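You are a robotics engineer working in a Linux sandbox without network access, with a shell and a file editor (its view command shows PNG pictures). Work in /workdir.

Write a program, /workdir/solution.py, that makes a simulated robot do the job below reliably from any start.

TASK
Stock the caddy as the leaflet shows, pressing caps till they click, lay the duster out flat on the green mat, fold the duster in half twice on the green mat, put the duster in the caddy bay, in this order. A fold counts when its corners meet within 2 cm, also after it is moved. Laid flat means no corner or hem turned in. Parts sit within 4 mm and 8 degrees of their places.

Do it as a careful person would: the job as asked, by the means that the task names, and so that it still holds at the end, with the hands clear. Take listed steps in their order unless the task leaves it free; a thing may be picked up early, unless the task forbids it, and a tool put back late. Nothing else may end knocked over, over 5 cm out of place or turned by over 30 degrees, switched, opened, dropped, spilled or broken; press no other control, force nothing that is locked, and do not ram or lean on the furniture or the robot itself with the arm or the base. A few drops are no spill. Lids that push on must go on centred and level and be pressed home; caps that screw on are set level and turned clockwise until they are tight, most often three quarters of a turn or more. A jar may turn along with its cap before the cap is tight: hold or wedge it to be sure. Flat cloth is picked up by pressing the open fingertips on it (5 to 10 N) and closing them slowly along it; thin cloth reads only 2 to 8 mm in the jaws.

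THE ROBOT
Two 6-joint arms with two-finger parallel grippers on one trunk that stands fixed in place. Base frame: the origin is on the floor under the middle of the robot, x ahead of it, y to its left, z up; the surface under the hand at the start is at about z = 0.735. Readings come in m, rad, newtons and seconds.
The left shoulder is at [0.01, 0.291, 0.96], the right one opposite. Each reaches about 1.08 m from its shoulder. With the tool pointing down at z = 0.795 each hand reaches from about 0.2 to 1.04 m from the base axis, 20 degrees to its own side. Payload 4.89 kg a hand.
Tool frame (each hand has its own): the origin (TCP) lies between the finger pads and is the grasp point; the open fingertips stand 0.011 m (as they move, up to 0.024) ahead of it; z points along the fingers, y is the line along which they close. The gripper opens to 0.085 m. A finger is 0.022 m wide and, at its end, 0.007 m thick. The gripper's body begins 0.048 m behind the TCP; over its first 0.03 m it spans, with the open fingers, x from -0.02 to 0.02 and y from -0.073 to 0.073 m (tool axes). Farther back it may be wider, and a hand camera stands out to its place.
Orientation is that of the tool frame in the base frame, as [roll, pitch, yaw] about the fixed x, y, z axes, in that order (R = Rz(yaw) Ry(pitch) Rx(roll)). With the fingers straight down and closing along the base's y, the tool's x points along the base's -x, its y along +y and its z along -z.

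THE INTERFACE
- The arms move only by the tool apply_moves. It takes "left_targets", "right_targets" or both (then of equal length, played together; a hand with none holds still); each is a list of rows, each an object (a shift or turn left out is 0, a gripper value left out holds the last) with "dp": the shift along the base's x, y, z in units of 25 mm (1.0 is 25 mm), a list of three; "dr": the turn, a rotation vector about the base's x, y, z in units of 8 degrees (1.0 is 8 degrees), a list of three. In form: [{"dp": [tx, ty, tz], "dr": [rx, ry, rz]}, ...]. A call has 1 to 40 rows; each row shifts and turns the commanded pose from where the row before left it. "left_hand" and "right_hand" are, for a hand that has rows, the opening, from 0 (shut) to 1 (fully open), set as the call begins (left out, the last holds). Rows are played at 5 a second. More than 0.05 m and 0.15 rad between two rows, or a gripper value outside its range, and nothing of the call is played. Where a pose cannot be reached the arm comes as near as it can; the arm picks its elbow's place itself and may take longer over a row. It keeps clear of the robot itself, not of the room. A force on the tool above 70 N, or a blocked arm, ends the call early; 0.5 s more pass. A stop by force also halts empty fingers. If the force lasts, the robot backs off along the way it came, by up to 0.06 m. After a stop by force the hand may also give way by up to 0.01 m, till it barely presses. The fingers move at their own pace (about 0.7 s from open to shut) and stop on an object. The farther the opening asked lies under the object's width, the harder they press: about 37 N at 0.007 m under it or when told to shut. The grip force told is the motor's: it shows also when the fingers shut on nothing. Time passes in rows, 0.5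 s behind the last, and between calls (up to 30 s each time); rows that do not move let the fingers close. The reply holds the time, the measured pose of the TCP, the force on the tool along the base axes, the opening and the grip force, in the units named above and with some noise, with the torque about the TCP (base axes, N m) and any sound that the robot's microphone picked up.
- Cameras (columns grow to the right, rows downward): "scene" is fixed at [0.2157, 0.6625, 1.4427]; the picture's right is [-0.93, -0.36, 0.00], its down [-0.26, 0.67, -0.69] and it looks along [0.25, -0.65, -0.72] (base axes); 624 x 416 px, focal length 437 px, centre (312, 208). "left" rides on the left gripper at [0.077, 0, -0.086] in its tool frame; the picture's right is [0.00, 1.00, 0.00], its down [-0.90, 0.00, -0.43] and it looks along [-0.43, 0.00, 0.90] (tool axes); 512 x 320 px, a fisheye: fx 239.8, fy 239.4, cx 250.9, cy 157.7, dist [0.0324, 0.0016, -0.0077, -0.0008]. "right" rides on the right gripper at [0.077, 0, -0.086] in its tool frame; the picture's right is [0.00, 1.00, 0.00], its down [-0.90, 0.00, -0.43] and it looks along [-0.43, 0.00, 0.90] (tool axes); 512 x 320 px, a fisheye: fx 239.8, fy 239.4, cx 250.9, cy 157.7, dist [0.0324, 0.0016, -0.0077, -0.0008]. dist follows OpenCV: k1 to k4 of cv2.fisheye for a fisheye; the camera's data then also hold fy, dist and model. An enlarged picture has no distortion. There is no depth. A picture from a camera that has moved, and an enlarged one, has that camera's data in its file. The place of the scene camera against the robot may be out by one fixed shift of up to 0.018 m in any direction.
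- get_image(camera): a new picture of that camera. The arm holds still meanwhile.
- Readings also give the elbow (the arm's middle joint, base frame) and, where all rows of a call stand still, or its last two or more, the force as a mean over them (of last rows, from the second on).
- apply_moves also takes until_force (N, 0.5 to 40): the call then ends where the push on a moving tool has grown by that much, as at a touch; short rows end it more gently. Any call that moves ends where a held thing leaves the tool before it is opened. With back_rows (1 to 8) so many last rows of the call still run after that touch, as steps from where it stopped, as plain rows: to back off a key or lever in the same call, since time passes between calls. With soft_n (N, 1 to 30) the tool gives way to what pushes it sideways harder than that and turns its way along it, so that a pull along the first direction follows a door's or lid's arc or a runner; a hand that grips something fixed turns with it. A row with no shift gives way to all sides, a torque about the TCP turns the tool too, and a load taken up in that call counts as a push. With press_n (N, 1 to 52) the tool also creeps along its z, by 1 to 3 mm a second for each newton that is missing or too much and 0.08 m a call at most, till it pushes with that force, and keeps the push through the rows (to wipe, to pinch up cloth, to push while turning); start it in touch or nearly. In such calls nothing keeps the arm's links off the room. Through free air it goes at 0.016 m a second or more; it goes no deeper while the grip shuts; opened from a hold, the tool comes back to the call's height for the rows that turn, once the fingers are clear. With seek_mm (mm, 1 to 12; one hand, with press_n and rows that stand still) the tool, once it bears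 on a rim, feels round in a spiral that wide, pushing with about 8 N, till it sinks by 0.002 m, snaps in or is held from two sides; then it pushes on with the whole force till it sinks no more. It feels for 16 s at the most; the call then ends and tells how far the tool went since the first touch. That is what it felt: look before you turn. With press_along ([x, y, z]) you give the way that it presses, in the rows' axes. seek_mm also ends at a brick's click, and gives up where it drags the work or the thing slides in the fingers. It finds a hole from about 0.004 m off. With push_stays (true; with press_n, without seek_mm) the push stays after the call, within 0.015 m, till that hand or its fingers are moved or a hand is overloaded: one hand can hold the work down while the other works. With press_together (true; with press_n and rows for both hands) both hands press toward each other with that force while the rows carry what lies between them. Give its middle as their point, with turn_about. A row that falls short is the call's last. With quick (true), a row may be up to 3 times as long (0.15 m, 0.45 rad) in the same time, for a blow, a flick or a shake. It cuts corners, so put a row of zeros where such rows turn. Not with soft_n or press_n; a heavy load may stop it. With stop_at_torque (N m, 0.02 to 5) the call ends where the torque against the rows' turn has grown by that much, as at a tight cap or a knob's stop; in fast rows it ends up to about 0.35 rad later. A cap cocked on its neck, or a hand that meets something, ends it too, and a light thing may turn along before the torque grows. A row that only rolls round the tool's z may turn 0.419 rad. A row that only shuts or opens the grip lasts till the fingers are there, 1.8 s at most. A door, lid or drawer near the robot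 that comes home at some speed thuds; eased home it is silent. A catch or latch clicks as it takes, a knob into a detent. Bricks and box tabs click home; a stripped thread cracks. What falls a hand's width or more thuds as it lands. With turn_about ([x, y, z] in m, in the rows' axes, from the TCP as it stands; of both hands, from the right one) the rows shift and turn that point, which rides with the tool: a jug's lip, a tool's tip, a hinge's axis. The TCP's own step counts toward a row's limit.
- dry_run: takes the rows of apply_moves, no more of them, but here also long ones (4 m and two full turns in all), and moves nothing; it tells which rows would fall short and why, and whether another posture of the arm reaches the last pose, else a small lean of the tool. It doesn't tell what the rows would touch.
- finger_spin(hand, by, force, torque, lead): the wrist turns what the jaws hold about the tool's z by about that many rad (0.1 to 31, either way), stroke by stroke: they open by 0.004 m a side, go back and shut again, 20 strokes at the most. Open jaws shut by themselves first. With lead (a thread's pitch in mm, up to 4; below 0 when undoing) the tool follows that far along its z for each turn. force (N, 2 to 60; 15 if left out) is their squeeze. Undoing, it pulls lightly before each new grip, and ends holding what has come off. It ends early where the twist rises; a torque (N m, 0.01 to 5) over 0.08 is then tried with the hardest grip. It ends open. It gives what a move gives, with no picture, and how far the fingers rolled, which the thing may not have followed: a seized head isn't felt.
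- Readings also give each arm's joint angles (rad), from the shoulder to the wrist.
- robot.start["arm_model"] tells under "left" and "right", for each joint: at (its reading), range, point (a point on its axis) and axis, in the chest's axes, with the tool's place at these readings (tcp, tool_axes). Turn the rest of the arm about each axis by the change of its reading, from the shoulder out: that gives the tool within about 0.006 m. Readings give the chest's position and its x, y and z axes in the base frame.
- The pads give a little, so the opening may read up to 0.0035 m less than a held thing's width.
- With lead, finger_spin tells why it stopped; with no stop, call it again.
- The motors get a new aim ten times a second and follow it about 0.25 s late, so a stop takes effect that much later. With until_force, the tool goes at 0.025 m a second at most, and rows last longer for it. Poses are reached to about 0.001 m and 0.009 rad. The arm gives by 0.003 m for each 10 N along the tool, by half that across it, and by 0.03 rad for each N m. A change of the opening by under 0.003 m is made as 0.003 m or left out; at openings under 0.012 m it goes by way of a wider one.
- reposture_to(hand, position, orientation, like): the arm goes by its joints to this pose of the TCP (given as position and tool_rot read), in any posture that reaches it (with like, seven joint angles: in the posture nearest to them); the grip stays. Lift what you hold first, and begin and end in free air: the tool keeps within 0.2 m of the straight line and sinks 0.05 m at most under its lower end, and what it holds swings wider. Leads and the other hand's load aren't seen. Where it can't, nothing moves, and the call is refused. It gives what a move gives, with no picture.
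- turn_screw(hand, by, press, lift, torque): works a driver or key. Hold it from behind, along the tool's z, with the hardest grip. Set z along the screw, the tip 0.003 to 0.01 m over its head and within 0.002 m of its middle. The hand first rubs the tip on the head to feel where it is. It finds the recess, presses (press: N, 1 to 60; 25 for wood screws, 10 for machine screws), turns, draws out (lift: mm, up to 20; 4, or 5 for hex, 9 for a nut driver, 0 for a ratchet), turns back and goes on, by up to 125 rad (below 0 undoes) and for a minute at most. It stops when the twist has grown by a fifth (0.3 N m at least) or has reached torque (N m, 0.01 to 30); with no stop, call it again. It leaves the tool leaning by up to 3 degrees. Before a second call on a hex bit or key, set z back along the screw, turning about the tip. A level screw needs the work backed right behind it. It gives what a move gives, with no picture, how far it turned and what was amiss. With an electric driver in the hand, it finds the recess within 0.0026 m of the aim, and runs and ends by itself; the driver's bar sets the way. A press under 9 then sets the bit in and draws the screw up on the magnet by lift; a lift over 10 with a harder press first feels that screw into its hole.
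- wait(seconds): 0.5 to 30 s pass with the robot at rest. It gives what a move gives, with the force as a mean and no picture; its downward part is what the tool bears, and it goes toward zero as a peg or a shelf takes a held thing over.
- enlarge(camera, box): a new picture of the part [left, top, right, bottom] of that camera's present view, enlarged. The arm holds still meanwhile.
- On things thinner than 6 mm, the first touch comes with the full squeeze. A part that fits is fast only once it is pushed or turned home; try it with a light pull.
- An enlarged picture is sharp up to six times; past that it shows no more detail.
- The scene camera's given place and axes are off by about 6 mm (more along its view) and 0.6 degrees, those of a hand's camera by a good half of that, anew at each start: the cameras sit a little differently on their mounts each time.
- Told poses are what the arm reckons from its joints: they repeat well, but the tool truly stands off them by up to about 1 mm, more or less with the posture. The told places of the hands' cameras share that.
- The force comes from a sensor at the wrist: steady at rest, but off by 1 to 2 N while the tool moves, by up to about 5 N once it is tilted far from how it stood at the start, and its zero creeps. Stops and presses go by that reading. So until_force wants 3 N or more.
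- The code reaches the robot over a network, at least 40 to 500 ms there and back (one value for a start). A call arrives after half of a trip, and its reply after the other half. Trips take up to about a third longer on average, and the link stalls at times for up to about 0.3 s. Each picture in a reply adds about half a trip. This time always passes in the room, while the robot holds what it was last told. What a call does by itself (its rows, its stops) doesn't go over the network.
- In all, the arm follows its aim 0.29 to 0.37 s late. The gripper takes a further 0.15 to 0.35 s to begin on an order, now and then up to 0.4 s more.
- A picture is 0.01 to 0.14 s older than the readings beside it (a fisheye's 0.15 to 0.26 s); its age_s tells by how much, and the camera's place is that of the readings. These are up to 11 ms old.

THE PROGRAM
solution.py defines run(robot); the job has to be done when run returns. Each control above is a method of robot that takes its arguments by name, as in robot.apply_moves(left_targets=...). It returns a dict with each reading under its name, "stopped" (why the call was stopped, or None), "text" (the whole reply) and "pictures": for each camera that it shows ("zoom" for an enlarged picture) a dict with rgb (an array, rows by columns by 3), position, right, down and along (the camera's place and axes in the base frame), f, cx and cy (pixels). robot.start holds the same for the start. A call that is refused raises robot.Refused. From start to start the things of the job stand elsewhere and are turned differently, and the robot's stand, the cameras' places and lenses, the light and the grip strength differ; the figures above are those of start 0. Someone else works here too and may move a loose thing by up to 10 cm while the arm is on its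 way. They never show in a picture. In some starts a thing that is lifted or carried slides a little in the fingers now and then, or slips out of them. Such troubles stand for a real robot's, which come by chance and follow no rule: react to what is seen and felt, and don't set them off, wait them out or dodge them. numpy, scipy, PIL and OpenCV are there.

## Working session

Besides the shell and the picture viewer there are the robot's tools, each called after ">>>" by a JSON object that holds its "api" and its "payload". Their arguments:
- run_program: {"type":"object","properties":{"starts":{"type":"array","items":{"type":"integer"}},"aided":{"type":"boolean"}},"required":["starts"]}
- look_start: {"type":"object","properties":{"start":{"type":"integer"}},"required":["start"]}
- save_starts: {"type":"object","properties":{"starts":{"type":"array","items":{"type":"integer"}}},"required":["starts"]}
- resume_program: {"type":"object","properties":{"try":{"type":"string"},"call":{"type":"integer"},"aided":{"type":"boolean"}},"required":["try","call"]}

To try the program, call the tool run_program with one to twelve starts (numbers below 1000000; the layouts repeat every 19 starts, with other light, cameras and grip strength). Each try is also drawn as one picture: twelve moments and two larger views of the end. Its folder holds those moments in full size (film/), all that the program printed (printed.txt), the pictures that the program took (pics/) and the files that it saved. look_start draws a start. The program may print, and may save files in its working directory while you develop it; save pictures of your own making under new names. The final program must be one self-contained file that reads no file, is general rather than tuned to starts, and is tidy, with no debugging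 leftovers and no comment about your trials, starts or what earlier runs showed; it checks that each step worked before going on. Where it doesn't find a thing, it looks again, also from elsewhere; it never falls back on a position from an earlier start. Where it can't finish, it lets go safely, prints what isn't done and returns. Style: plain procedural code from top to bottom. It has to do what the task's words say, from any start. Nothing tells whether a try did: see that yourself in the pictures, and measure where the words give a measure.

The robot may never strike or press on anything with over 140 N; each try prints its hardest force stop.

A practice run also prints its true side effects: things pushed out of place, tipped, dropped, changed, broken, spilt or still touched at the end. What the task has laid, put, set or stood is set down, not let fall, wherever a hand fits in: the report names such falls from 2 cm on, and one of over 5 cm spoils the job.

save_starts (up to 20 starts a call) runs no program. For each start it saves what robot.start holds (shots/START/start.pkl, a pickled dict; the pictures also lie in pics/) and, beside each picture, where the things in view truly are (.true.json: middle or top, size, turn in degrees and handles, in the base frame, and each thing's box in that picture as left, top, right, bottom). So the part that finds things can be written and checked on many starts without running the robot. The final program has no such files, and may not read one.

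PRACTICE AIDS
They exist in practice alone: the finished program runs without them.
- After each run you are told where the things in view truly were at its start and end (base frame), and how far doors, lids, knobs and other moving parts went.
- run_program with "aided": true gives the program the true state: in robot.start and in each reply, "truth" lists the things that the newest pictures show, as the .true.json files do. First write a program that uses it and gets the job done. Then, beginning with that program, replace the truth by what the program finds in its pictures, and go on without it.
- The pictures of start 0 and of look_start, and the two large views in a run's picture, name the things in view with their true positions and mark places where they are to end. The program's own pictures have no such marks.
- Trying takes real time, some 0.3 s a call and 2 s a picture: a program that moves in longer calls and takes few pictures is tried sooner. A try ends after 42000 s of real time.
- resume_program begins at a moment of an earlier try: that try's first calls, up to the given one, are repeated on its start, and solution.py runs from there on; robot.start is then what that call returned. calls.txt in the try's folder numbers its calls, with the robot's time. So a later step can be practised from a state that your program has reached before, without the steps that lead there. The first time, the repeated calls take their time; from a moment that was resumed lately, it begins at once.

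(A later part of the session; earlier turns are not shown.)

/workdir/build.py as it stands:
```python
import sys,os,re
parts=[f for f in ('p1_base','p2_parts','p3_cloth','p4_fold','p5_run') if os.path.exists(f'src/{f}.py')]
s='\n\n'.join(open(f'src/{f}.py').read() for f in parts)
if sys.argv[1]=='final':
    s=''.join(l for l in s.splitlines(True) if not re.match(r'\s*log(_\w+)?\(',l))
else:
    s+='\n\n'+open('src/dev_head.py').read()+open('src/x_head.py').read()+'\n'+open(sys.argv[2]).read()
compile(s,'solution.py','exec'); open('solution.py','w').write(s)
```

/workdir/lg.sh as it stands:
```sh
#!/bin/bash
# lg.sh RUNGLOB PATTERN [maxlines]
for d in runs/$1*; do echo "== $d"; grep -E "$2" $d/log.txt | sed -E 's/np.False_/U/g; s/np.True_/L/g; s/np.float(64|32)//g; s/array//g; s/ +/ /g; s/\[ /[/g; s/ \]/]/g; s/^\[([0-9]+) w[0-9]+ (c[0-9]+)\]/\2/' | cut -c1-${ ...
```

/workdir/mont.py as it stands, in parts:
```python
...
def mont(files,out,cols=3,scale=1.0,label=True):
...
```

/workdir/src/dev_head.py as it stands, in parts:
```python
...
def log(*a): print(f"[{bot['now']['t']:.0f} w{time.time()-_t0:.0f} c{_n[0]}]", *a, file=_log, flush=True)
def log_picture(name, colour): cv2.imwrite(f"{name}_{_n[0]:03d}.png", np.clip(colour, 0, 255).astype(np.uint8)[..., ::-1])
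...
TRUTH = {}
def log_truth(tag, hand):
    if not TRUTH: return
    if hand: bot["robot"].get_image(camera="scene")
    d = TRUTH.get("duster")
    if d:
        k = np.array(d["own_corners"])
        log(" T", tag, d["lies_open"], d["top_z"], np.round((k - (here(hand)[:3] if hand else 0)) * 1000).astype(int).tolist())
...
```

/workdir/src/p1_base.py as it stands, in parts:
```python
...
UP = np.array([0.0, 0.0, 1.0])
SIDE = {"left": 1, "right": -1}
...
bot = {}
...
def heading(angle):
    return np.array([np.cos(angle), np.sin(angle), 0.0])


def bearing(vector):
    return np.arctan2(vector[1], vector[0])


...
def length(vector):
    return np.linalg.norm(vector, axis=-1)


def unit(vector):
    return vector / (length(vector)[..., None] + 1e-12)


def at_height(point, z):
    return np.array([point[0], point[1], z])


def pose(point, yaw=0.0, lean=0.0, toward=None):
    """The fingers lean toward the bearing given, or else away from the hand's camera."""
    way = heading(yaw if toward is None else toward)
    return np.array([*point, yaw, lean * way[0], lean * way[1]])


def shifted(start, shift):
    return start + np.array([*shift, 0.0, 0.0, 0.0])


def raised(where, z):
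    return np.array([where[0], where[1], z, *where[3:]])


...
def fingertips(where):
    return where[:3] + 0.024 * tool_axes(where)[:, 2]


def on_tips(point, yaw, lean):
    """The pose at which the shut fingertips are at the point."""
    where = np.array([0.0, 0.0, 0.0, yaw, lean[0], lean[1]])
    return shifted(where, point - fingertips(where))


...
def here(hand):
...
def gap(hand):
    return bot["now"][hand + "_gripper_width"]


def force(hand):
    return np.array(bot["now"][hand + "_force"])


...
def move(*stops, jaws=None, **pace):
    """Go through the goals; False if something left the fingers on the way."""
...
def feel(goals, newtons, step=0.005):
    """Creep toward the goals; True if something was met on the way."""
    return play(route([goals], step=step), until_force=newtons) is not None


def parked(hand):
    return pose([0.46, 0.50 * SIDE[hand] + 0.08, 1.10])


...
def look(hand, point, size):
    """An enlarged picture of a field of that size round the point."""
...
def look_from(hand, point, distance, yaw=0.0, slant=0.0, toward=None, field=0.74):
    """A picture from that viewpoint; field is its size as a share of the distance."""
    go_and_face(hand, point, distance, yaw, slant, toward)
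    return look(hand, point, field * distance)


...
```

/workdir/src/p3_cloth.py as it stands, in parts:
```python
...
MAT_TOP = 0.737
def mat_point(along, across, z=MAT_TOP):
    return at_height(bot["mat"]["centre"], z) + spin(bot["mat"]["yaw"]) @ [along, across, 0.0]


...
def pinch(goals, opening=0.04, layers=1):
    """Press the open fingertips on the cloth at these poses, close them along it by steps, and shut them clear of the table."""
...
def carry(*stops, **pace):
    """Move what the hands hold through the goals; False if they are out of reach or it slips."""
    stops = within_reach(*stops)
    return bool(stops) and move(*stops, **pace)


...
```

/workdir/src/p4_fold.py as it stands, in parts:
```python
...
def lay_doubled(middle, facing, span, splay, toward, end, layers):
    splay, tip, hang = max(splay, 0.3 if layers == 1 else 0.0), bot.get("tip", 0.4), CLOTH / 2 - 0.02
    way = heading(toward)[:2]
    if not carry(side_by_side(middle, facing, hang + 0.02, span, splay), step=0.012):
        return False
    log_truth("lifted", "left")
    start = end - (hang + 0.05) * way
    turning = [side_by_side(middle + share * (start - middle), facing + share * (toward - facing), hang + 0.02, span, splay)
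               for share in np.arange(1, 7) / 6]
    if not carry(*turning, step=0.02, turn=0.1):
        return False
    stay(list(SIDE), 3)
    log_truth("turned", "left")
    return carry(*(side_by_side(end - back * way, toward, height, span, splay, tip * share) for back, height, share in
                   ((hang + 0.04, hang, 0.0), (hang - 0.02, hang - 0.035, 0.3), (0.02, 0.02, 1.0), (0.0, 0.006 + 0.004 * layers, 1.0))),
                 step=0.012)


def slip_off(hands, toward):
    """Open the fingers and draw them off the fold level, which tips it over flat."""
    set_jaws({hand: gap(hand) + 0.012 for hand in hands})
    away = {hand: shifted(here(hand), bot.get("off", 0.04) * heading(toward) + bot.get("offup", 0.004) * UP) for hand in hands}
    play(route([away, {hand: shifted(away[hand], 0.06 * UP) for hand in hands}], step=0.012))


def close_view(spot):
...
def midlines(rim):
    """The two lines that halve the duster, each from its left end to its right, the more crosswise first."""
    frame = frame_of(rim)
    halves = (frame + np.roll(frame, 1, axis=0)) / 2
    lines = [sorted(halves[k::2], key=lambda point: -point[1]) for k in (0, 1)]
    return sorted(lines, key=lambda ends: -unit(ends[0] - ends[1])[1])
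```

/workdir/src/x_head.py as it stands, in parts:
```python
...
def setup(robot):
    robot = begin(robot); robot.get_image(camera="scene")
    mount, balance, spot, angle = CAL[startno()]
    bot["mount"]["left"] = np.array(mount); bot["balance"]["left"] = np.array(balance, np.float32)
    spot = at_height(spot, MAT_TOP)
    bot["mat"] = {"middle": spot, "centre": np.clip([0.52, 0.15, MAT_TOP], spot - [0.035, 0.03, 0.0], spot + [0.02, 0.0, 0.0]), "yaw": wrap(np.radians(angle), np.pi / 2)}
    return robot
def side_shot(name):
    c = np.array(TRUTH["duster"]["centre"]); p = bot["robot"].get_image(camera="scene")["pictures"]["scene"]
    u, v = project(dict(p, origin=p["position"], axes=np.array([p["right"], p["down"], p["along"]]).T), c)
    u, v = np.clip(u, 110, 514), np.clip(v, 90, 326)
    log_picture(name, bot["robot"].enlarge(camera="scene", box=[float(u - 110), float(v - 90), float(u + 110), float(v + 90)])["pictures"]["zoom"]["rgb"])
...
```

View /workdir/v/b.png

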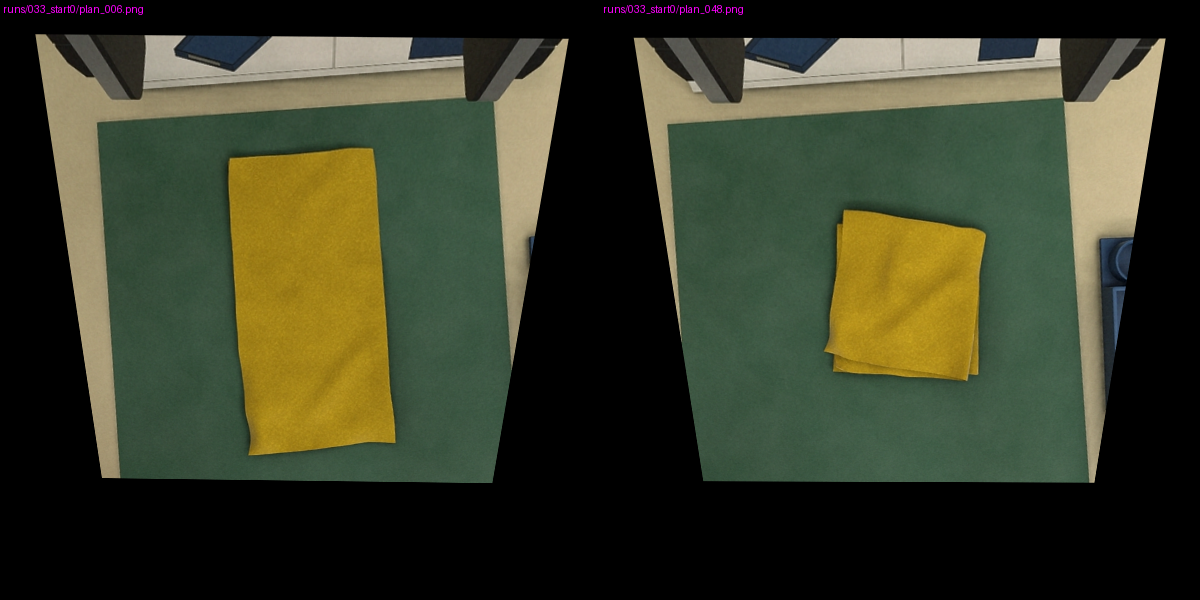

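```bash
cd /workdir; cat >> src/x_head.py <<'E'
def runno(): return int(os.path.basename(os.getcwd())[:3])
def spread_log(tag=""):
    k = np.array(TRUTH["duster"]["own_corners"]); d = length(k[:, None] - k[None])
    log(" SPREAD", tag, round(d.max() * 1000), np.round((k - k.mean(0)) * 1000).astype(int).tolist())
E
cat > src/m_tent.py <<'E'
def run(robot):
    robot = setup(robot); V = runno() - 34
    try:
        rim = close_view(mat_point(0, 0.03)); yaw = bot["mat"]["yaw"]
        m, n = midlines(rim)[0]; inw = at_height(unit(n - m), 0); facing = bearing(m - n) - np.pi / 2; fw = heading(facing)
        move({"left": parked("left")})
        pinch({"right": pose(at_height(n, 0.78) - 0.009 * inw, facing + np.pi / 2)}, 0.04, 2)
        g = here("right"); N = fingertips(g)
        if V == 0:
            move({"right": shifted(g, 0.04 * UP + 0.03 * inw)}, step=0.01)
            lean = 0.5 * inw
            carry({"right": on_tips(N + 0.13 * UP + 0.02 * inw, g[3], 0.5 * lean)}, {"right": on_tips(N + 0.23 * UP - 0.07 * inw, g[3], lean)},
                  {"right": on_tips(N + 0.23 * UP - 0.07 * inw - 0.12 * fw, g[3], lean)}, step=0.012)
            log_truth("hangs", "right"); side_shot("peek")
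            carry(*({"right": on_tips(N + h * UP - 0.07 * inw + x * fw, g[3], lean * s - t * fw)} for x, h, s, t in ((-0.10, 0.19, 1, 0), (-0.04, 0.15, 1, 0.1), (0.11, 0.025, 1, 0.4), (0.13, 0.006, 1, 0.4))), step=0.012)
            log_truth("laid", "right"); side_shot("peek")
            slip_off(["right"], facing + np.pi / 4)
            close_view(mat_point(0, 0)); spread_log()
        else:
            move({"right": shifted(g, 0.05 * UP + 0.03 * inw)}, step=0.01); log_truth("up", "right")
            c = at_height(m, MAT_TOP) + 0.03 * inw
            v = look_from("left", c + 0.02 * UP, 0.22, facing - np.pi / 2, 1.0, field=0.6); log_picture("peek", v["rgb"])
            tilt = 0.95; opening = 0.07
            def hook(into, up, along=0.0, opening=opening): return on_tips(c + into * inw + up * UP + (along - opening / 2 - 0.0035) * fw, facing - np.pi / 2, tilt * inw)
            move({"left": hook(-0.03, 0.05)}, {"left": hook(-0.02, 0.010)}, jaws={"left": opening}, step=0.02)
            log_picture("peek", look("left", c + 0.02 * UP, 0.12)["rgb"]); log(force("left"))
            feel({"left": hook(0.03, 0.008)}, 4); log(force("left"))
            log_picture("peek", look("left", c + 0.02 * UP, 0.12)["rgb"])
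            move({"left": shifted(here("left"), 0.02 * UP), "right": here("right")}, step=0.01)
            log_picture("peek", look("left", c + 0.04 * UP, 0.12)["rgb"])
            move({h: shifted(here(h), 0.125 * UP) for h in SIDE}, step=0.012); log_truth("lifted", "right")
            log_picture("peek", look("left", c + 0.16 * UP, 0.16)["rgb"]); side_shot("peek")
            s = {h: here(h) for h in SIDE}
            move({h: shifted(s[h], -0.12 * fw) for h in SIDE}, step=0.012); log_truth("back", "right")
            move(*({h: shifted(s[h], x * fw + z * UP) for h in SIDE} for x, z in ((-0.11, -0.035), (-0.05, -0.07), (0.06, -0.14))), step=0.012); log_truth("laid", "right")
            log_picture("peek", look("left", c + 0.06 * fw + 0.02 * UP, 0.16)["rgb"])
            move({"right": shifted(here("right"), 0.015 * fw - 0.03 * UP), "left": shifted(here("left"), 0.005 * fw - 0.05 * inw)}, step=0.008)
            log_picture("peek", look("left", c + 0.06 * fw + 0.02 * UP, 0.16)["rgb"]); log_truth("unhooked", "right")
            move({"right": shifted(here("right"), 0.01 * fw - 0.015 * UP)}, step=0.008)
            slip_off(["right"], facing)
            close_view(mat_point(0, 0)); spread_log()
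    except Exception:
        log(traceback.format_exc()[-600:])
E
python3 build.py dev src/m_tent.py
```

```text
(no output)
```

>>> {"api": "resume_program", "payload": {"try": "032_start0", "call": 215, "aided": true}}

```text
start 0: the program ran to its end; ended at 422 s after 37 calls; force stops 0; side effects: none; picture: runs/034_start0/film.png
truly, at the start (base frame, m): cleaning caddy middle [0.417, -0.156, 0.748], turned -88.0 degrees; cleaner bottle middle [0.706, -0.31, 0.779], turned -120.0 degrees; swab tube middle [0.391, -0.35, 0.77], turned -94.0 degrees; dusting brush middle [0.513, -0.306, 0.775], turned -5.0 degrees; air blower middle [0.398, -0.481, 0.787], turned 50.0 degrees; bottle cap middle [0.591, -0.359, 0.747], turned 0.0 degrees; tube cap middle [0.521, -0.357, 0.745], turned -156.0 degrees; brush cap middle [0.323, -0.324, 0.749], turned 140.0 degrees; duster middle [0.694, -0.178, 0.755], its own corners [[0.612, -0.231, 0.739], [0.607, -0.146, 0.741], [0.744, -0.201, 0.755], [0.746, -0.27, 0.736]], 21% lying open; green mat top [0.458, 0.171, 0.737], turned -86.0 degrees; caddy bay top [0.393, -0.156, 0.741], turned -88.0 degrees; radio housing middle [0.563, -0.574, 0.795], turned -86.0 degrees; short antenna middle [0.628, -0.499, 0.784], turned 94.0 degrees; channel knob middle [0.46, -0.531, 0.745], turned 94.0 degrees; antenna holder middle [0.628, -0.499, 0.747], turned -86.0 degrees; volume knob middle [0.435, -0.612, 0.743], turned 94.0 degrees
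truly, at the end (base frame, m): cleaning caddy middle [0.417, -0.156, 0.748], turned -88.0 degrees; cleaner bottle middle [0.706, -0.31, 0.779], turned -120.0 degrees; swab tube middle [0.391, -0.35, 0.77], turned -94.0 degrees; dusting brush middle [0.513, -0.306, 0.775], turned -5.0 degrees; air blower middle [0.398, -0.481, 0.787], turned 50.0 degrees; bottle cap middle [0.591, -0.359, 0.747], turned 0.0 degrees; tube cap middle [0.521, -0.357, 0.745], turned -156.0 degrees; brush cap middle [0.323, -0.324, 0.749], turned 140.0 degrees; duster middle [0.516, 0.198, 0.747], its own corners [[0.43, 0.213, 0.738], [0.434, 0.195, 0.738], [0.433, 0.18, 0.75], [0.424, 0.168, 0.76]], 25% lying open; green mat top [0.458, 0.171, 0.737], turned -86.0 degrees; caddy bay top [0.393, -0.156, 0.741], turned -88.0 degrees; leaflet middle [0.796, 0.153, 0.868], turned -86.0 degrees; radio housing middle [0.563, -0.574, 0.795], turned -86.0 degrees; short antenna middle [0.628, -0.499, 0.784], turned 94.0 degrees; channel knob middle [0.46, -0.531, 0.745], turned 94.0 degrees; antenna holder middle [0.628, -0.499, 0.747], turned -86.0 degrees
truly, parts that move: spares carton right top flap turns from 90 (shut) to 0 (open) degrees: -0 at the start, -0 to -0 on the way, -0 at the end; spares carton back top flap turns from 90 (shut) to 0 (open) degrees: 0 at the start, 0 to 0 on the way, 0 at the end; spares carton right wall turns from 90 (shut) to 0 (open) degrees: 2 at the start, 2 to 2 on the way, 2 at the end; spares carton back wall turns from 90 (shut) to 0 (open) degrees: 178 at the start, 178 to 178 on the way, 178 at the end
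```

>>> {"api": "resume_program", "payload": {"try": "032_start0", "call": 215, "aided": true}}

```text
start 0: the program ran to its end; ended at 432 s after 48 calls; force stops 0; side effects: none; picture: runs/035_start0/film.png
truly, at the start (base frame, m): cleaning caddy middle [0.417, -0.156, 0.748], turned -88.0 degrees; cleaner bottle middle [0.706, -0.31, 0.779], turned -120.0 degrees; swab tube middle [0.391, -0.35, 0.77], turned -94.0 degrees; dusting brush middle [0.513, -0.306, 0.775], turned -5.0 degrees; air blower middle [0.398, -0.481, 0.787], turned 50.0 degrees; bottle cap middle [0.591, -0.359, 0.747], turned 0.0 degrees; tube cap middle [0.521, -0.357, 0.745], turned -156.0 degrees; brush cap middle [0.323, -0.324, 0.749], turned 140.0 degrees; duster middle [0.694, -0.178, 0.755], its own corners [[0.612, -0.231, 0.739], [0.607, -0.146, 0.741], [0.744, -0.201, 0.755], [0.746, -0.27, 0.736]], 21% lying open; green mat top [0.458, 0.171, 0.737], turned -86.0 degrees; caddy bay top [0.393, -0.156, 0.741], turned -88.0 degrees; radio housing middle [0.563, -0.574, 0.795], turned -86.0 degrees; short antenna middle [0.628, -0.499, 0.784], turned 94.0 degrees; channel knob middle [0.46, -0.531, 0.745], turned 94.0 degrees; antenna holder middle [0.628, -0.499, 0.747], turned -86.0 degrees; volume knob middle [0.435, -0.612, 0.743], turned 94.0 degrees
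truly, at the end (base frame, m): cleaning caddy middle [0.417, -0.156, 0.748], turned -88.0 degrees; cleaner bottle middle [0.706, -0.31, 0.779], turned -120.0 degrees; swab tube middle [0.391, -0.35, 0.77], turned -94.0 degrees; dusting brush middle [0.513, -0.306, 0.775], turned -5.0 degrees; air blower middle [0.398, -0.481, 0.787], turned 50.0 degrees; bottle cap middle [0.591, -0.359, 0.747], turned 0.0 degrees; tube cap middle [0.521, -0.357, 0.745], turned -156.0 degrees; brush cap middle [0.323, -0.324, 0.749], turned 140.0 degrees; duster middle [0.504, 0.132, 0.743], its own corners [[0.414, 0.156, 0.749], [0.423, 0.188, 0.738], [0.424, 0.192, 0.747], [0.415, 0.158, 0.749]], 28% lying open; green mat top [0.458, 0.171, 0.737], turned -86.0 degrees; caddy bay top [0.393, -0.156, 0.741], turned -88.0 degrees; leaflet middle [0.796, 0.153, 0.868], turned -86.0 degrees; radio housing middle [0.563, -0.574, 0.795], turned -86.0 degrees; short antenna middle [0.628, -0.499, 0.784], turned 94.0 degrees; channel knob middle [0.46, -0.531, 0.745], turned 94.0 degrees; antenna holder middle [0.628, -0.499, 0.747], turned -86.0 degrees
truly, parts that move: spares carton right top flap turns from 90 (shut) to 0 (open) degrees: -0 at the start, -0 to -0 on the way, -0 at the end; spares carton back top flap turns from 90 (shut) to 0 (open) degrees: 0 at the start, 0 to 0 on the way, 0 at the end; spares carton right wall turns from 90 (shut) to 0 (open) degrees: 2 at the start, 2 to 2 on the way, 2 at the end
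```

```bash
cd /workdir; W=150 ./lg.sh 034 . ; W=150 ./lg.sh 035 .; python3 mont.py v/b.png 5 0.55 runs/034_start0/peek*.png $(ls runs/034_start0/plan*.png | tail -1) runs/035_start0/peek*.png $(ls runs/035_start0/plan*.png | tail -1); cat mont.py
```

```text
== runs/034_start0
c6 T view 0.52 0.751 [[322, 230, 745], [615, 249, 748], [614, 252, 738], [329, 220, 747]]
c6 frame [0.299 0.148 0.293 0.149]
c15 trace [((40,4,13),(32,5,23),(26,5,28),(19,5,32),(13,4,34))]
c17 pinched ['right'] [0.0063] [(0.7668)]
c21 T hangs 0.11 0.982 [[5, 17, -201], [17, 13, -202], [12, -2, -223], [-2, -17, -212]]
c24 DRY right hand would fall short: row 3, 4 (row 3: joint 3 at its end (1 is at the shoulder); short by 0.077 m and 0.105 rad; no clear posture re
c25 DRY right hand would fall short: row 3, 4 (row 3: joint 3 at its end (1 is at the shoulder); short by 0.038 m and 0.052 rad; no clear posture re
c26 DRY right hand would fall short: row 4 (row 4: joint 3 at its end (1 is at the shoulder); short by 0.028 m and 0.0 rad; no clear posture reaches
c29 T laid 0.25 0.781 [[-180, 18, -33], [-176, 0, -33], [-177, -15, -21], [-186, -27, -11]]
c33 TXT right hand out of reach, approached as far as the arm can: row 2 (row 2: joint 3 at its end (1 is at the shoulder); short by 0.006 m and 0.0 r
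c34 TXT right hand out of reach, approached as far as the arm can: row 1 (row 1: joint 3 at its end (1 is at the shoulder); short by 0.011 m and 0.0 r
c37 T view 0.25 0.778 [[430, 213, 738], [434, 195, 738], [433, 180, 750], [424, 168, 760]]
c37 frame [0.186 0.093 0.183 0.177]
c37 SPREAD 50 [[0, 24, -8], [4, 6, -8], [3, -9, 4], [-6, -21, 14]]
== runs/035_start0
c6 T view 0.52 0.751 [[322, 230, 745], [615, 249, 748], [614, 252, 738], [329, 220, 747]]
c6 frame [0.299 0.148 0.293 0.149]
c15 trace [((40,5,13),(32,5,21),(26,6,26),(19,5,30),(13,5,32))]
c17 pinched ['right'] [0.0063] [(0.7668)]
c19 T up 0.41 0.803 [[-124, 128, -73], [99, 144, -70], [106, 153, -77], [-119, 118, -71]]
c25 [-0.2 1.8 -0.6]
c26 [-0.7 1.5 -0.4]
c31 T lifted 0.11 0.929 [[-29, 112, -166], [25, 119, -159], [20, 138, -161], [-24, 112, -170]]
c36 T back 0.11 0.929 [[-19, 113, -165], [28, 120, -158], [23, 138, -160], [-20, 112, -170]]
c38 T laid 0.25 0.788 [[-157, 95, -54], [-123, 111, -61], [-126, 124, -52], [-155, 97, -54]]
c42 T unhooked 0.27 0.761 [[-167, 87, -26], [-139, 109, -34], [-141, 118, -26], [-165, 89, -26]]
c48 T view 0.28 0.759 [[414, 156, 749], [423, 188, 738], [424, 192, 747], [415, 158, 749]]
c48 frame [0.161 0.172 0.149 0.143]
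c48 SPREAD 37 [[-5, -18, 3], [4, 14, -8], [5, 18, 1], [-4, -16, 3]]
import sys
from PIL import Image, ImageDraw
def mont(files,out,cols=3,scale=1.0,label=True):
    ims=[Image.open(f).convert('RGB') if isinstance(f,str) else Image.fromarray(f) for f in files]
    ims=[im.resize((int(im.width*scale),int(im.height*scale)),Image.LANCZOS) if scale!=1 else im for im in ims]
    w=max(i.width for i in ims);h=max(i.height for i in ims)
    rows=(len(ims)+cols-1)//cols
    W=Image.new('RGB',(w*min(cols,len(ims)),h*rows))
    for j,im in enumerate(ims):
        if label and isinstance(files[j],str): ImageDraw.Draw(im).text((3,3),'/'.join(files[j].split('/')[-3:]).replace('/pics',''),fill=(255,0,255))
        W.paste(im,(w*(j%cols),h*(j//cols)))
    W.save(out)
if __name__=='__main__':
    mont(sys.argv[4:],sys.argv[1],int(sys.argv[2]),float(sys.argv[3]))
```

View /workdir/v/b.png

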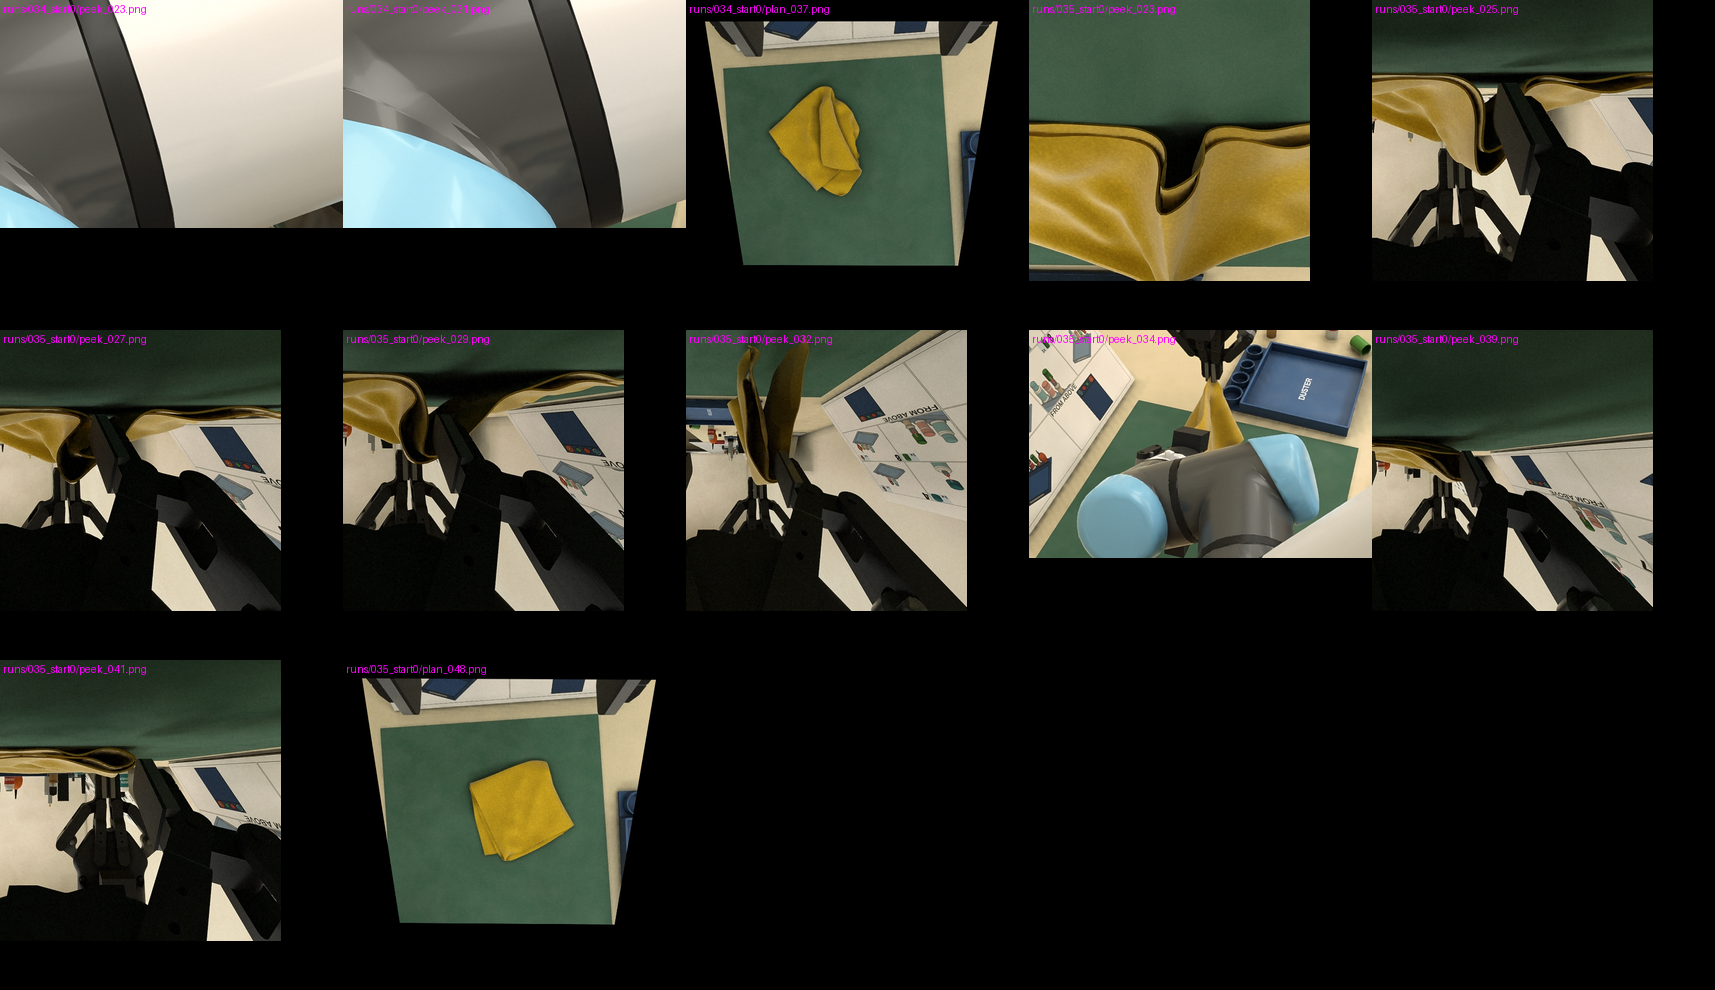

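```bash
cd /workdir
cat > src/m_tent.py <<'E'
def run(robot):
    robot = setup(robot); V = runno() - 36
    try:
        rim = close_view(mat_point(0, 0.03)); yaw = bot["mat"]["yaw"]
        m, n = midlines(rim)[0]; inw = at_height(unit(n - m), 0); facing = bearing(m - n) - np.pi / 2; fw = heading(facing)
        overlap, inset = ((0.012, 0.028), (0.007, 0.022))[V]
        move({"left": parked("left")})
        pinch({"right": pose(at_height(n, 0.78) - inset * inw, facing + np.pi / 2)}, 0.04, 2)
        g = here("right")
        move({"right": shifted(g, 0.008 * UP + 0.022 * inw)}, step=0.008)
        l = pose(at_height(m, 0.775) + (overlap - 0.011) * inw, facing - np.pi / 2)
        move({"left": raised(l, 0.88)}, jaws={"left": 0.04}); log_picture("peek", look("left", at_height(m, MAT_TOP) + 0.05 * inw, 0.25)["rgb"]); log_truth("drawn", "left")
        pinch({"left": l})
        log_picture("peek", look("left", fingertips(here("left")), 0.12)["rgb"])
        move({"right": shifted(g, 0.5 * overlap * inw)}, step=0.008)
        l, r = here("left"), here("right"); bot["skew"] = 0.0; bot["peek"] = True
        log(lay_doubled((l + r)[:2] / 2, facing, length((l - r)[:2]), 0.0, yaw, mat_point(0.05, -0.02)[:2], 2))
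        log("gaps", gap("left"), gap("right")); log_truth("laid", "left")
        log_picture("peek", look("left", fingertips(here("left")), 0.2)["rgb"])
        slip_off(list(SIDE), yaw)
        close_view(mat_point(0, 0)); spread_log()
    except Exception:
        log(traceback.format_exc()[-600:])
E
python3 - <<'E'
s=open('src/p4_fold.py').read()
s=s.replace('''    log_truth("lifted", "left")\n''','''    log_truth("lifted", "left")\n    log_picture("peek", look("left", fingertips(here("left")) - 0.04 * UP, 0.2)["rgb"])\n''')
open('src/p4_fold.py','w').write(s)
E
python3 build.py dev src/m_tent.py
```

```text
(no output)
```

>>> {"api": "resume_program", "payload": {"try": "032_start0", "call": 215, "aided": true}}

```text
start 0: the program ran to its end; ended at 429 s after 50 calls; force stops 0; side effects: none; picture: runs/036_start0/film.png
truly, at the start (base frame, m): cleaning caddy middle [0.417, -0.156, 0.748], turned -88.0 degrees; cleaner bottle middle [0.706, -0.31, 0.779], turned -120.0 degrees; swab tube middle [0.391, -0.35, 0.77], turned -94.0 degrees; dusting brush middle [0.513, -0.306, 0.775], turned -5.0 degrees; air blower middle [0.398, -0.481, 0.787], turned 50.0 degrees; bottle cap middle [0.591, -0.359, 0.747], turned 0.0 degrees; tube cap middle [0.521, -0.357, 0.745], turned -156.0 degrees; brush cap middle [0.323, -0.324, 0.749], turned 140.0 degrees; duster middle [0.694, -0.178, 0.755], its own corners [[0.612, -0.231, 0.739], [0.607, -0.146, 0.741], [0.744, -0.201, 0.755], [0.746, -0.27, 0.736]], 21% lying open; green mat top [0.458, 0.171, 0.737], turned -86.0 degrees; caddy bay top [0.393, -0.156, 0.741], turned -88.0 degrees; radio housing middle [0.563, -0.574, 0.795], turned -86.0 degrees; short antenna middle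 [0.628, -0.499, 0.784], turned 94.0 degrees; channel knob middle [0.46, -0.531, 0.745], turned 94.0 degrees; antenna holder middle [0.628, -0.499, 0.747], turned -86.0 degrees; volume knob middle [0.435, -0.612, 0.743], turned 94.0 degrees
truly, at the end (base frame, m): cleaning caddy middle [0.417, -0.156, 0.748], turned -88.0 degrees; cleaner bottle middle [0.706, -0.31, 0.779], turned -120.0 degrees; swab tube middle [0.391, -0.35, 0.77], turned -94.0 degrees; dusting brush middle [0.513, -0.306, 0.775], turned -5.0 degrees; air blower middle [0.398, -0.481, 0.787], turned 50.0 degrees; bottle cap middle [0.591, -0.359, 0.747], turned 0.0 degrees; tube cap middle [0.521, -0.357, 0.745], turned -156.0 degrees; brush cap middle [0.323, -0.324, 0.749], turned 140.0 degrees; duster middle [0.455, 0.088, 0.75], its own corners [[0.384, 0.128, 0.738], [0.433, 0.128, 0.738], [0.453, 0.101, 0.738], [0.404, 0.111, 0.743]], 25% lying open; green mat top [0.458, 0.171, 0.737], turned -86.0 degrees; caddy bay top [0.393, -0.156, 0.741], turned -88.0 degrees; leaflet middle [0.796, 0.153, 0.868], turned -86.0 degrees; radio housing middle [0.563, -0.574, 0.795], turned -86.0 degrees; short antenna middle [0.628, -0.499, 0.784], turned 94.0 degrees; channel knob middle [0.46, -0.531, 0.745], turned 94.0 degrees; antenna holder middle [0.628, -0.499, 0.747], turned -86.0 degrees
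truly, parts that move: spares carton right top flap turns from 90 (shut) to 0 (open) degrees: -0 at the start, -0 to -0 on the way, -0 at the end; spares carton back top flap turns from 90 (shut) to 0 (open) degrees: 0 at the start, 0 to 0 on the way, 0 at the end; spares carton right wall turns from 90 (shut) to 0 (open) degrees: 2 at the start, 2 to 2 on the way, 2 at the end
```

>>> {"api": "resume_program", "payload": {"try": "032_start0", "call": 215, "aided": true}}

```text
start 0: the program ran to its end; ended at 439 s after 50 calls; force stops 0; side effects: none; picture: runs/037_start0/film.png
truly, at the start (base frame, m): cleaning caddy middle [0.417, -0.156, 0.748], turned -88.0 degrees; cleaner bottle middle [0.706, -0.31, 0.779], turned -120.0 degrees; swab tube middle [0.391, -0.35, 0.77], turned -94.0 degrees; dusting brush middle [0.513, -0.306, 0.775], turned -5.0 degrees; air blower middle [0.398, -0.481, 0.787], turned 50.0 degrees; bottle cap middle [0.591, -0.359, 0.747], turned 0.0 degrees; tube cap middle [0.521, -0.357, 0.745], turned -156.0 degrees; brush cap middle [0.323, -0.324, 0.749], turned 140.0 degrees; duster middle [0.694, -0.178, 0.755], its own corners [[0.612, -0.231, 0.739], [0.607, -0.146, 0.741], [0.744, -0.201, 0.755], [0.746, -0.27, 0.736]], 21% lying open; green mat top [0.458, 0.171, 0.737], turned -86.0 degrees; caddy bay top [0.393, -0.156, 0.741], turned -88.0 degrees; radio housing middle [0.563, -0.574, 0.795], turned -86.0 degrees; short antenna middle [0.628, -0.499, 0.784], turned 94.0 degrees; channel knob middle [0.46, -0.531, 0.745], turned 94.0 degrees; antenna holder middle [0.628, -0.499, 0.747], turned -86.0 degrees; volume knob middle [0.435, -0.612, 0.743], turned 94.0 degrees
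truly, at the end (base frame, m): cleaning caddy middle [0.417, -0.156, 0.748], turned -88.0 degrees; cleaner bottle middle [0.706, -0.31, 0.779], turned -120.0 degrees; swab tube middle [0.391, -0.35, 0.77], turned -94.0 degrees; dusting brush middle [0.513, -0.306, 0.775], turned -5.0 degrees; air blower middle [0.398, -0.481, 0.787], turned 50.0 degrees; bottle cap middle [0.591, -0.359, 0.747], turned 0.0 degrees; tube cap middle [0.521, -0.357, 0.745], turned -156.0 degrees; brush cap middle [0.323, -0.324, 0.749], turned 140.0 degrees; duster middle [0.456, 0.083, 0.756], its own corners [[0.405, 0.149, 0.738], [0.413, 0.116, 0.738], [0.437, 0.101, 0.738], [0.381, 0.116, 0.743]], 23% lying open; green mat top [0.458, 0.171, 0.737], turned -86.0 degrees; caddy bay top [0.393, -0.156, 0.741], turned -88.0 degrees; leaflet middle [0.796, 0.153, 0.868], turned -86.0 degrees; radio housing middle [0.563, -0.574, 0.795], turned -86.0 degrees; short antenna middle [0.628, -0.499, 0.784], turned 94.0 degrees; channel knob middle [0.46, -0.531, 0.745], turned 94.0 degrees; antenna holder middle [0.628, -0.499, 0.747], turned -86.0 degrees
truly, parts that move: spares carton right top flap turns from 90 (shut) to 0 (open) degrees: -0 at the start, -0 to -0 on the way, -0 at the end; spares carton back top flap turns from 90 (shut) to 0 (open) degrees: 0 at the start, 0 to 0 on the way, 0 at the end; spares carton right wall turns from 90 (shut) to 0 (open) degrees: 2 at the start, 2 to 2 on the way, 2 at the end
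```

```bash
cd /workdir; cat > show.sh <<'E'
#!/bin/bash
# show.sh cols scale RUN... : peeks and last plan of each run
c=$1; s=$2; shift 2; f=""
for r in "$@"; do f="$f $(ls runs/$r*/peek*.png 2>/dev/null) $(ls runs/$r*/plan*.png | tail -1)"; done
python3 mont.py v/b.png $c $s $f
E
chmod +x show.sh; W=130 ./lg.sh 036 'T [^v]|pinched|gaps|SPREAD|TXT|STOP|rror' ; W=130 ./lg.sh 037 'T [^v]|pinched|gaps|SPREAD|TXT|STOP|rror'; ./show.sh 5 0.55 036 037
```

```text
== runs/036_start0
c17 pinched ['right'] [0.0021] [(0.7649)]
c21 T drawn 0.47 0.772 [[-125, -29, -138], [132, -9, -135], [140, -2, -142], [-119, -39, -137]]
c31 pinched ['left'] [0.0] [(0.7636)]
c36 T lifted 0.18 0.898 [[-39, -65, -170], [62, -59, -168], [77, -63, -171], [-37, -77, -163]]
c41 T turned 0.16 0.898 [[31, -55, -171], [77, -59, -158], [102, -78, -171], [53, -63, -161]]
c43 gaps 0.0 0.0021
c44 T laid 0.25 0.792 [[-150, -68, -35], [-101, -68, -35], [-81, -95, -35], [-130, -85, -30]]
c50 SPREAD 74 [[-34, 11, -1], [15, 11, -1], [35, -16, -1], [-14, -6, 4]]
== runs/037_start0
c17 pinched ['right'] [0.0045] [(0.7654)]
c21 T drawn 0.46 0.769 [[-124, -35, -137], [133, -21, -134], [139, -11, -141], [-117, -44, -136]]
c31 pinched ['left'] [0.0] [(0.7636)]
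c36 T lifted 0.2 0.897 [[-48, -53, -169], [77, -76, -168], [87, -71, -171], [-62, -75, -161]]
c41 T turned 0.16 0.899 [[-16, -43, -171], [65, -76, -170], [89, -88, -171], [34, -62, -171]]
c43 gaps 0.0 0.0021
c44 T laid 0.22 0.78 [[-128, -53, -35], [-120, -86, -35], [-96, -102, -35], [-152, -86, -30]]
c50 SPREAD 58 [[-4, 28, -1], [4, -4, -1], [28, -19, -1], [-28, -4, 4]]
```

View /workdir/v/b.png

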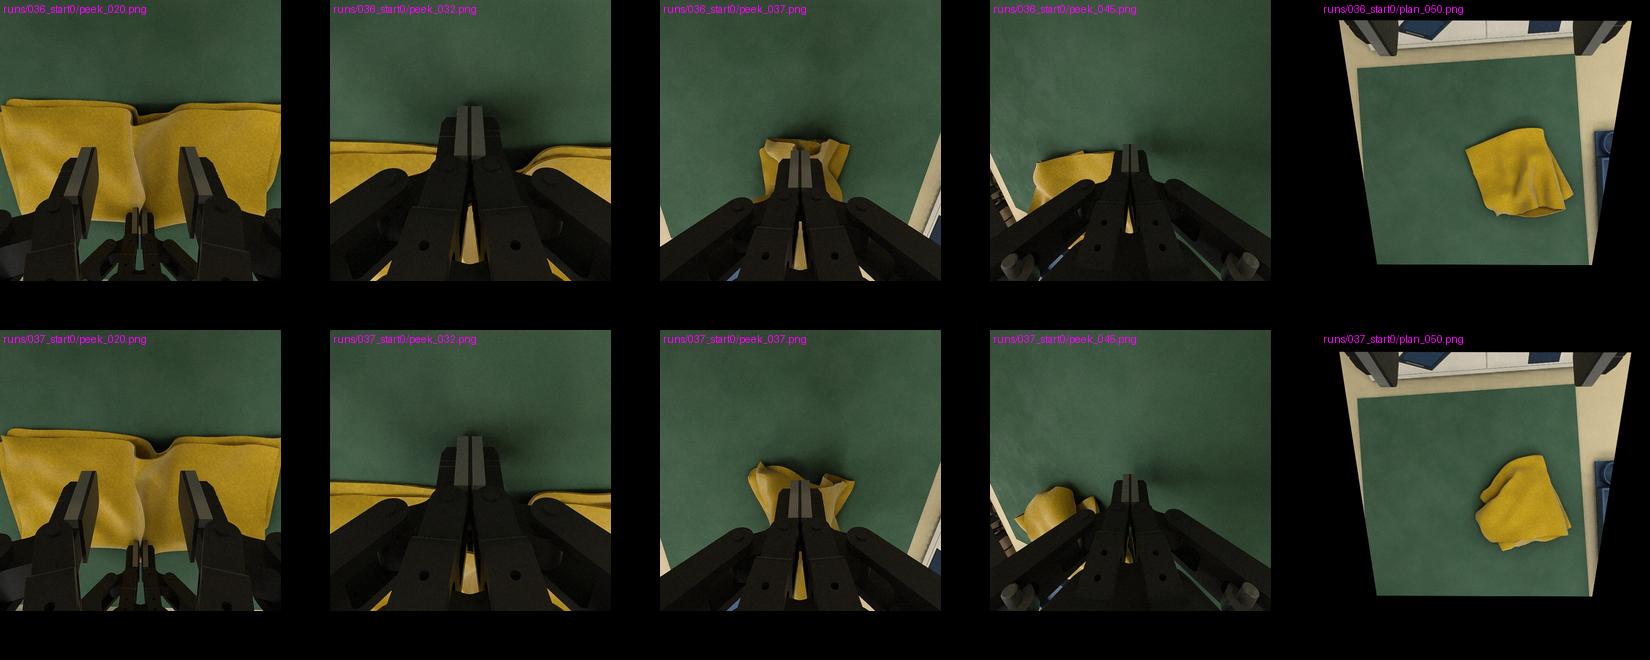

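```bash
cd /workdir; W=130 ./lg.sh 023 'T |pinched|fold|frame' 9; W=130 ./lg.sh 024 'T |pinched|fold|frame' 9; W=130 ./lg.sh 022 'T |pinched|fold|frame' 7; python3 mont.py v/b.png 4 0.7 $(ls runs/023*/plan*.png | tail -1) $(ls runs/024*/plan*.png | tail -1) runs/035_start0/peek_023.png runs/035_start0/peek_041.png runs/031*/peek_*.png
```

```text
== runs/023_start0
c39 T turned 0.08 0.901 [[-277, -28, -150], [9, 17, -150], [3, -15, -151], [-270, -30, -145]]
c48 T view 0.49 0.751 [[325, 196, 739], [617, 219, 748], [616, 222, 738], [334, 186, 747]]
c48 frame [0.298 0.147 0.295 0.151]
c51 fold [0.478 0.139] 0.1 0.109 splay 0.0
c59 pinched [0.0024, 0.0036] [(0.7661), (0.7648)]
c62 T lifted 0.18 0.901 [[-5, 4, -151], [28, 6, -150], [76, -42, -171], [-59, -67, -162]]
c66 T turned 0.15 0.902 [[-9, 0, -152], [26, 2, -150], [106, -66, -169], [52, -70, -160]]
c75 T view 0.29 0.783 [[397, 198, 742], [393, 180, 738], [453, 118, 738], [399, 106, 746]]
c75 frame [0.142 0.188 0.179 0.143]
== runs/024_start0
c16 T view 0.99 0.749 [[387, -44, 737], [351, 247, 740], [638, 272, 749], [668, -6, 738]]
c17 fold [0.513 0.119] 0.13 0.256 splay 0.0
c25 pinched [0.0024, 0.0024] [(0.766), (0.7638)]
c28 T lifted 0.11 0.901 [[39, -277, -149], [-13, 2, -152], [30, 1, -149], [56, -267, -143]]
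c32 T turned 0.09 0.9 [[-277, -21, -151], [1, 15, -153], [-1, -21, -150], [-272, -32, -145]]
c39 T view 0.49 0.753 [[328, 195, 738], [620, 219, 747], [614, 222, 738], [335, 184, 747]]
c39 frame [0.302 0.146 0.294 0.151]
c46 pinched [0.0033] [(0.7636)]
c49 T up 0.5 0.784 [[353, 220, 738], [575, 217, 742], [615, 222, 738], [331, 186, 748]]
== runs/022_start18
c51 frame [0.277 0.095 0.32 0.058]
c54 fold [0.622 0.182] -0.11 0.258 splay 0.0
c62 pinched [0.0059, 0.0085] [(0.7671), (0.7683)]
c65 T lifted 0.17 0.923 [[0, -2, -27], [-20, -2, -52], [-24, -257, -103], [-3, -274, -76]]
c69 T turned 0.18 0.924 [[0, -2, -27], [-21, -3, -51], [-11, -258, -102], [9, -274, -74]]
c78 T view 0.33 0.779 [[681, 279, 741], [649, 273, 738], [576, 23, 751], [615, -1, 738]]
c78 frame [0.273 0.134 0.319 0.071]
```

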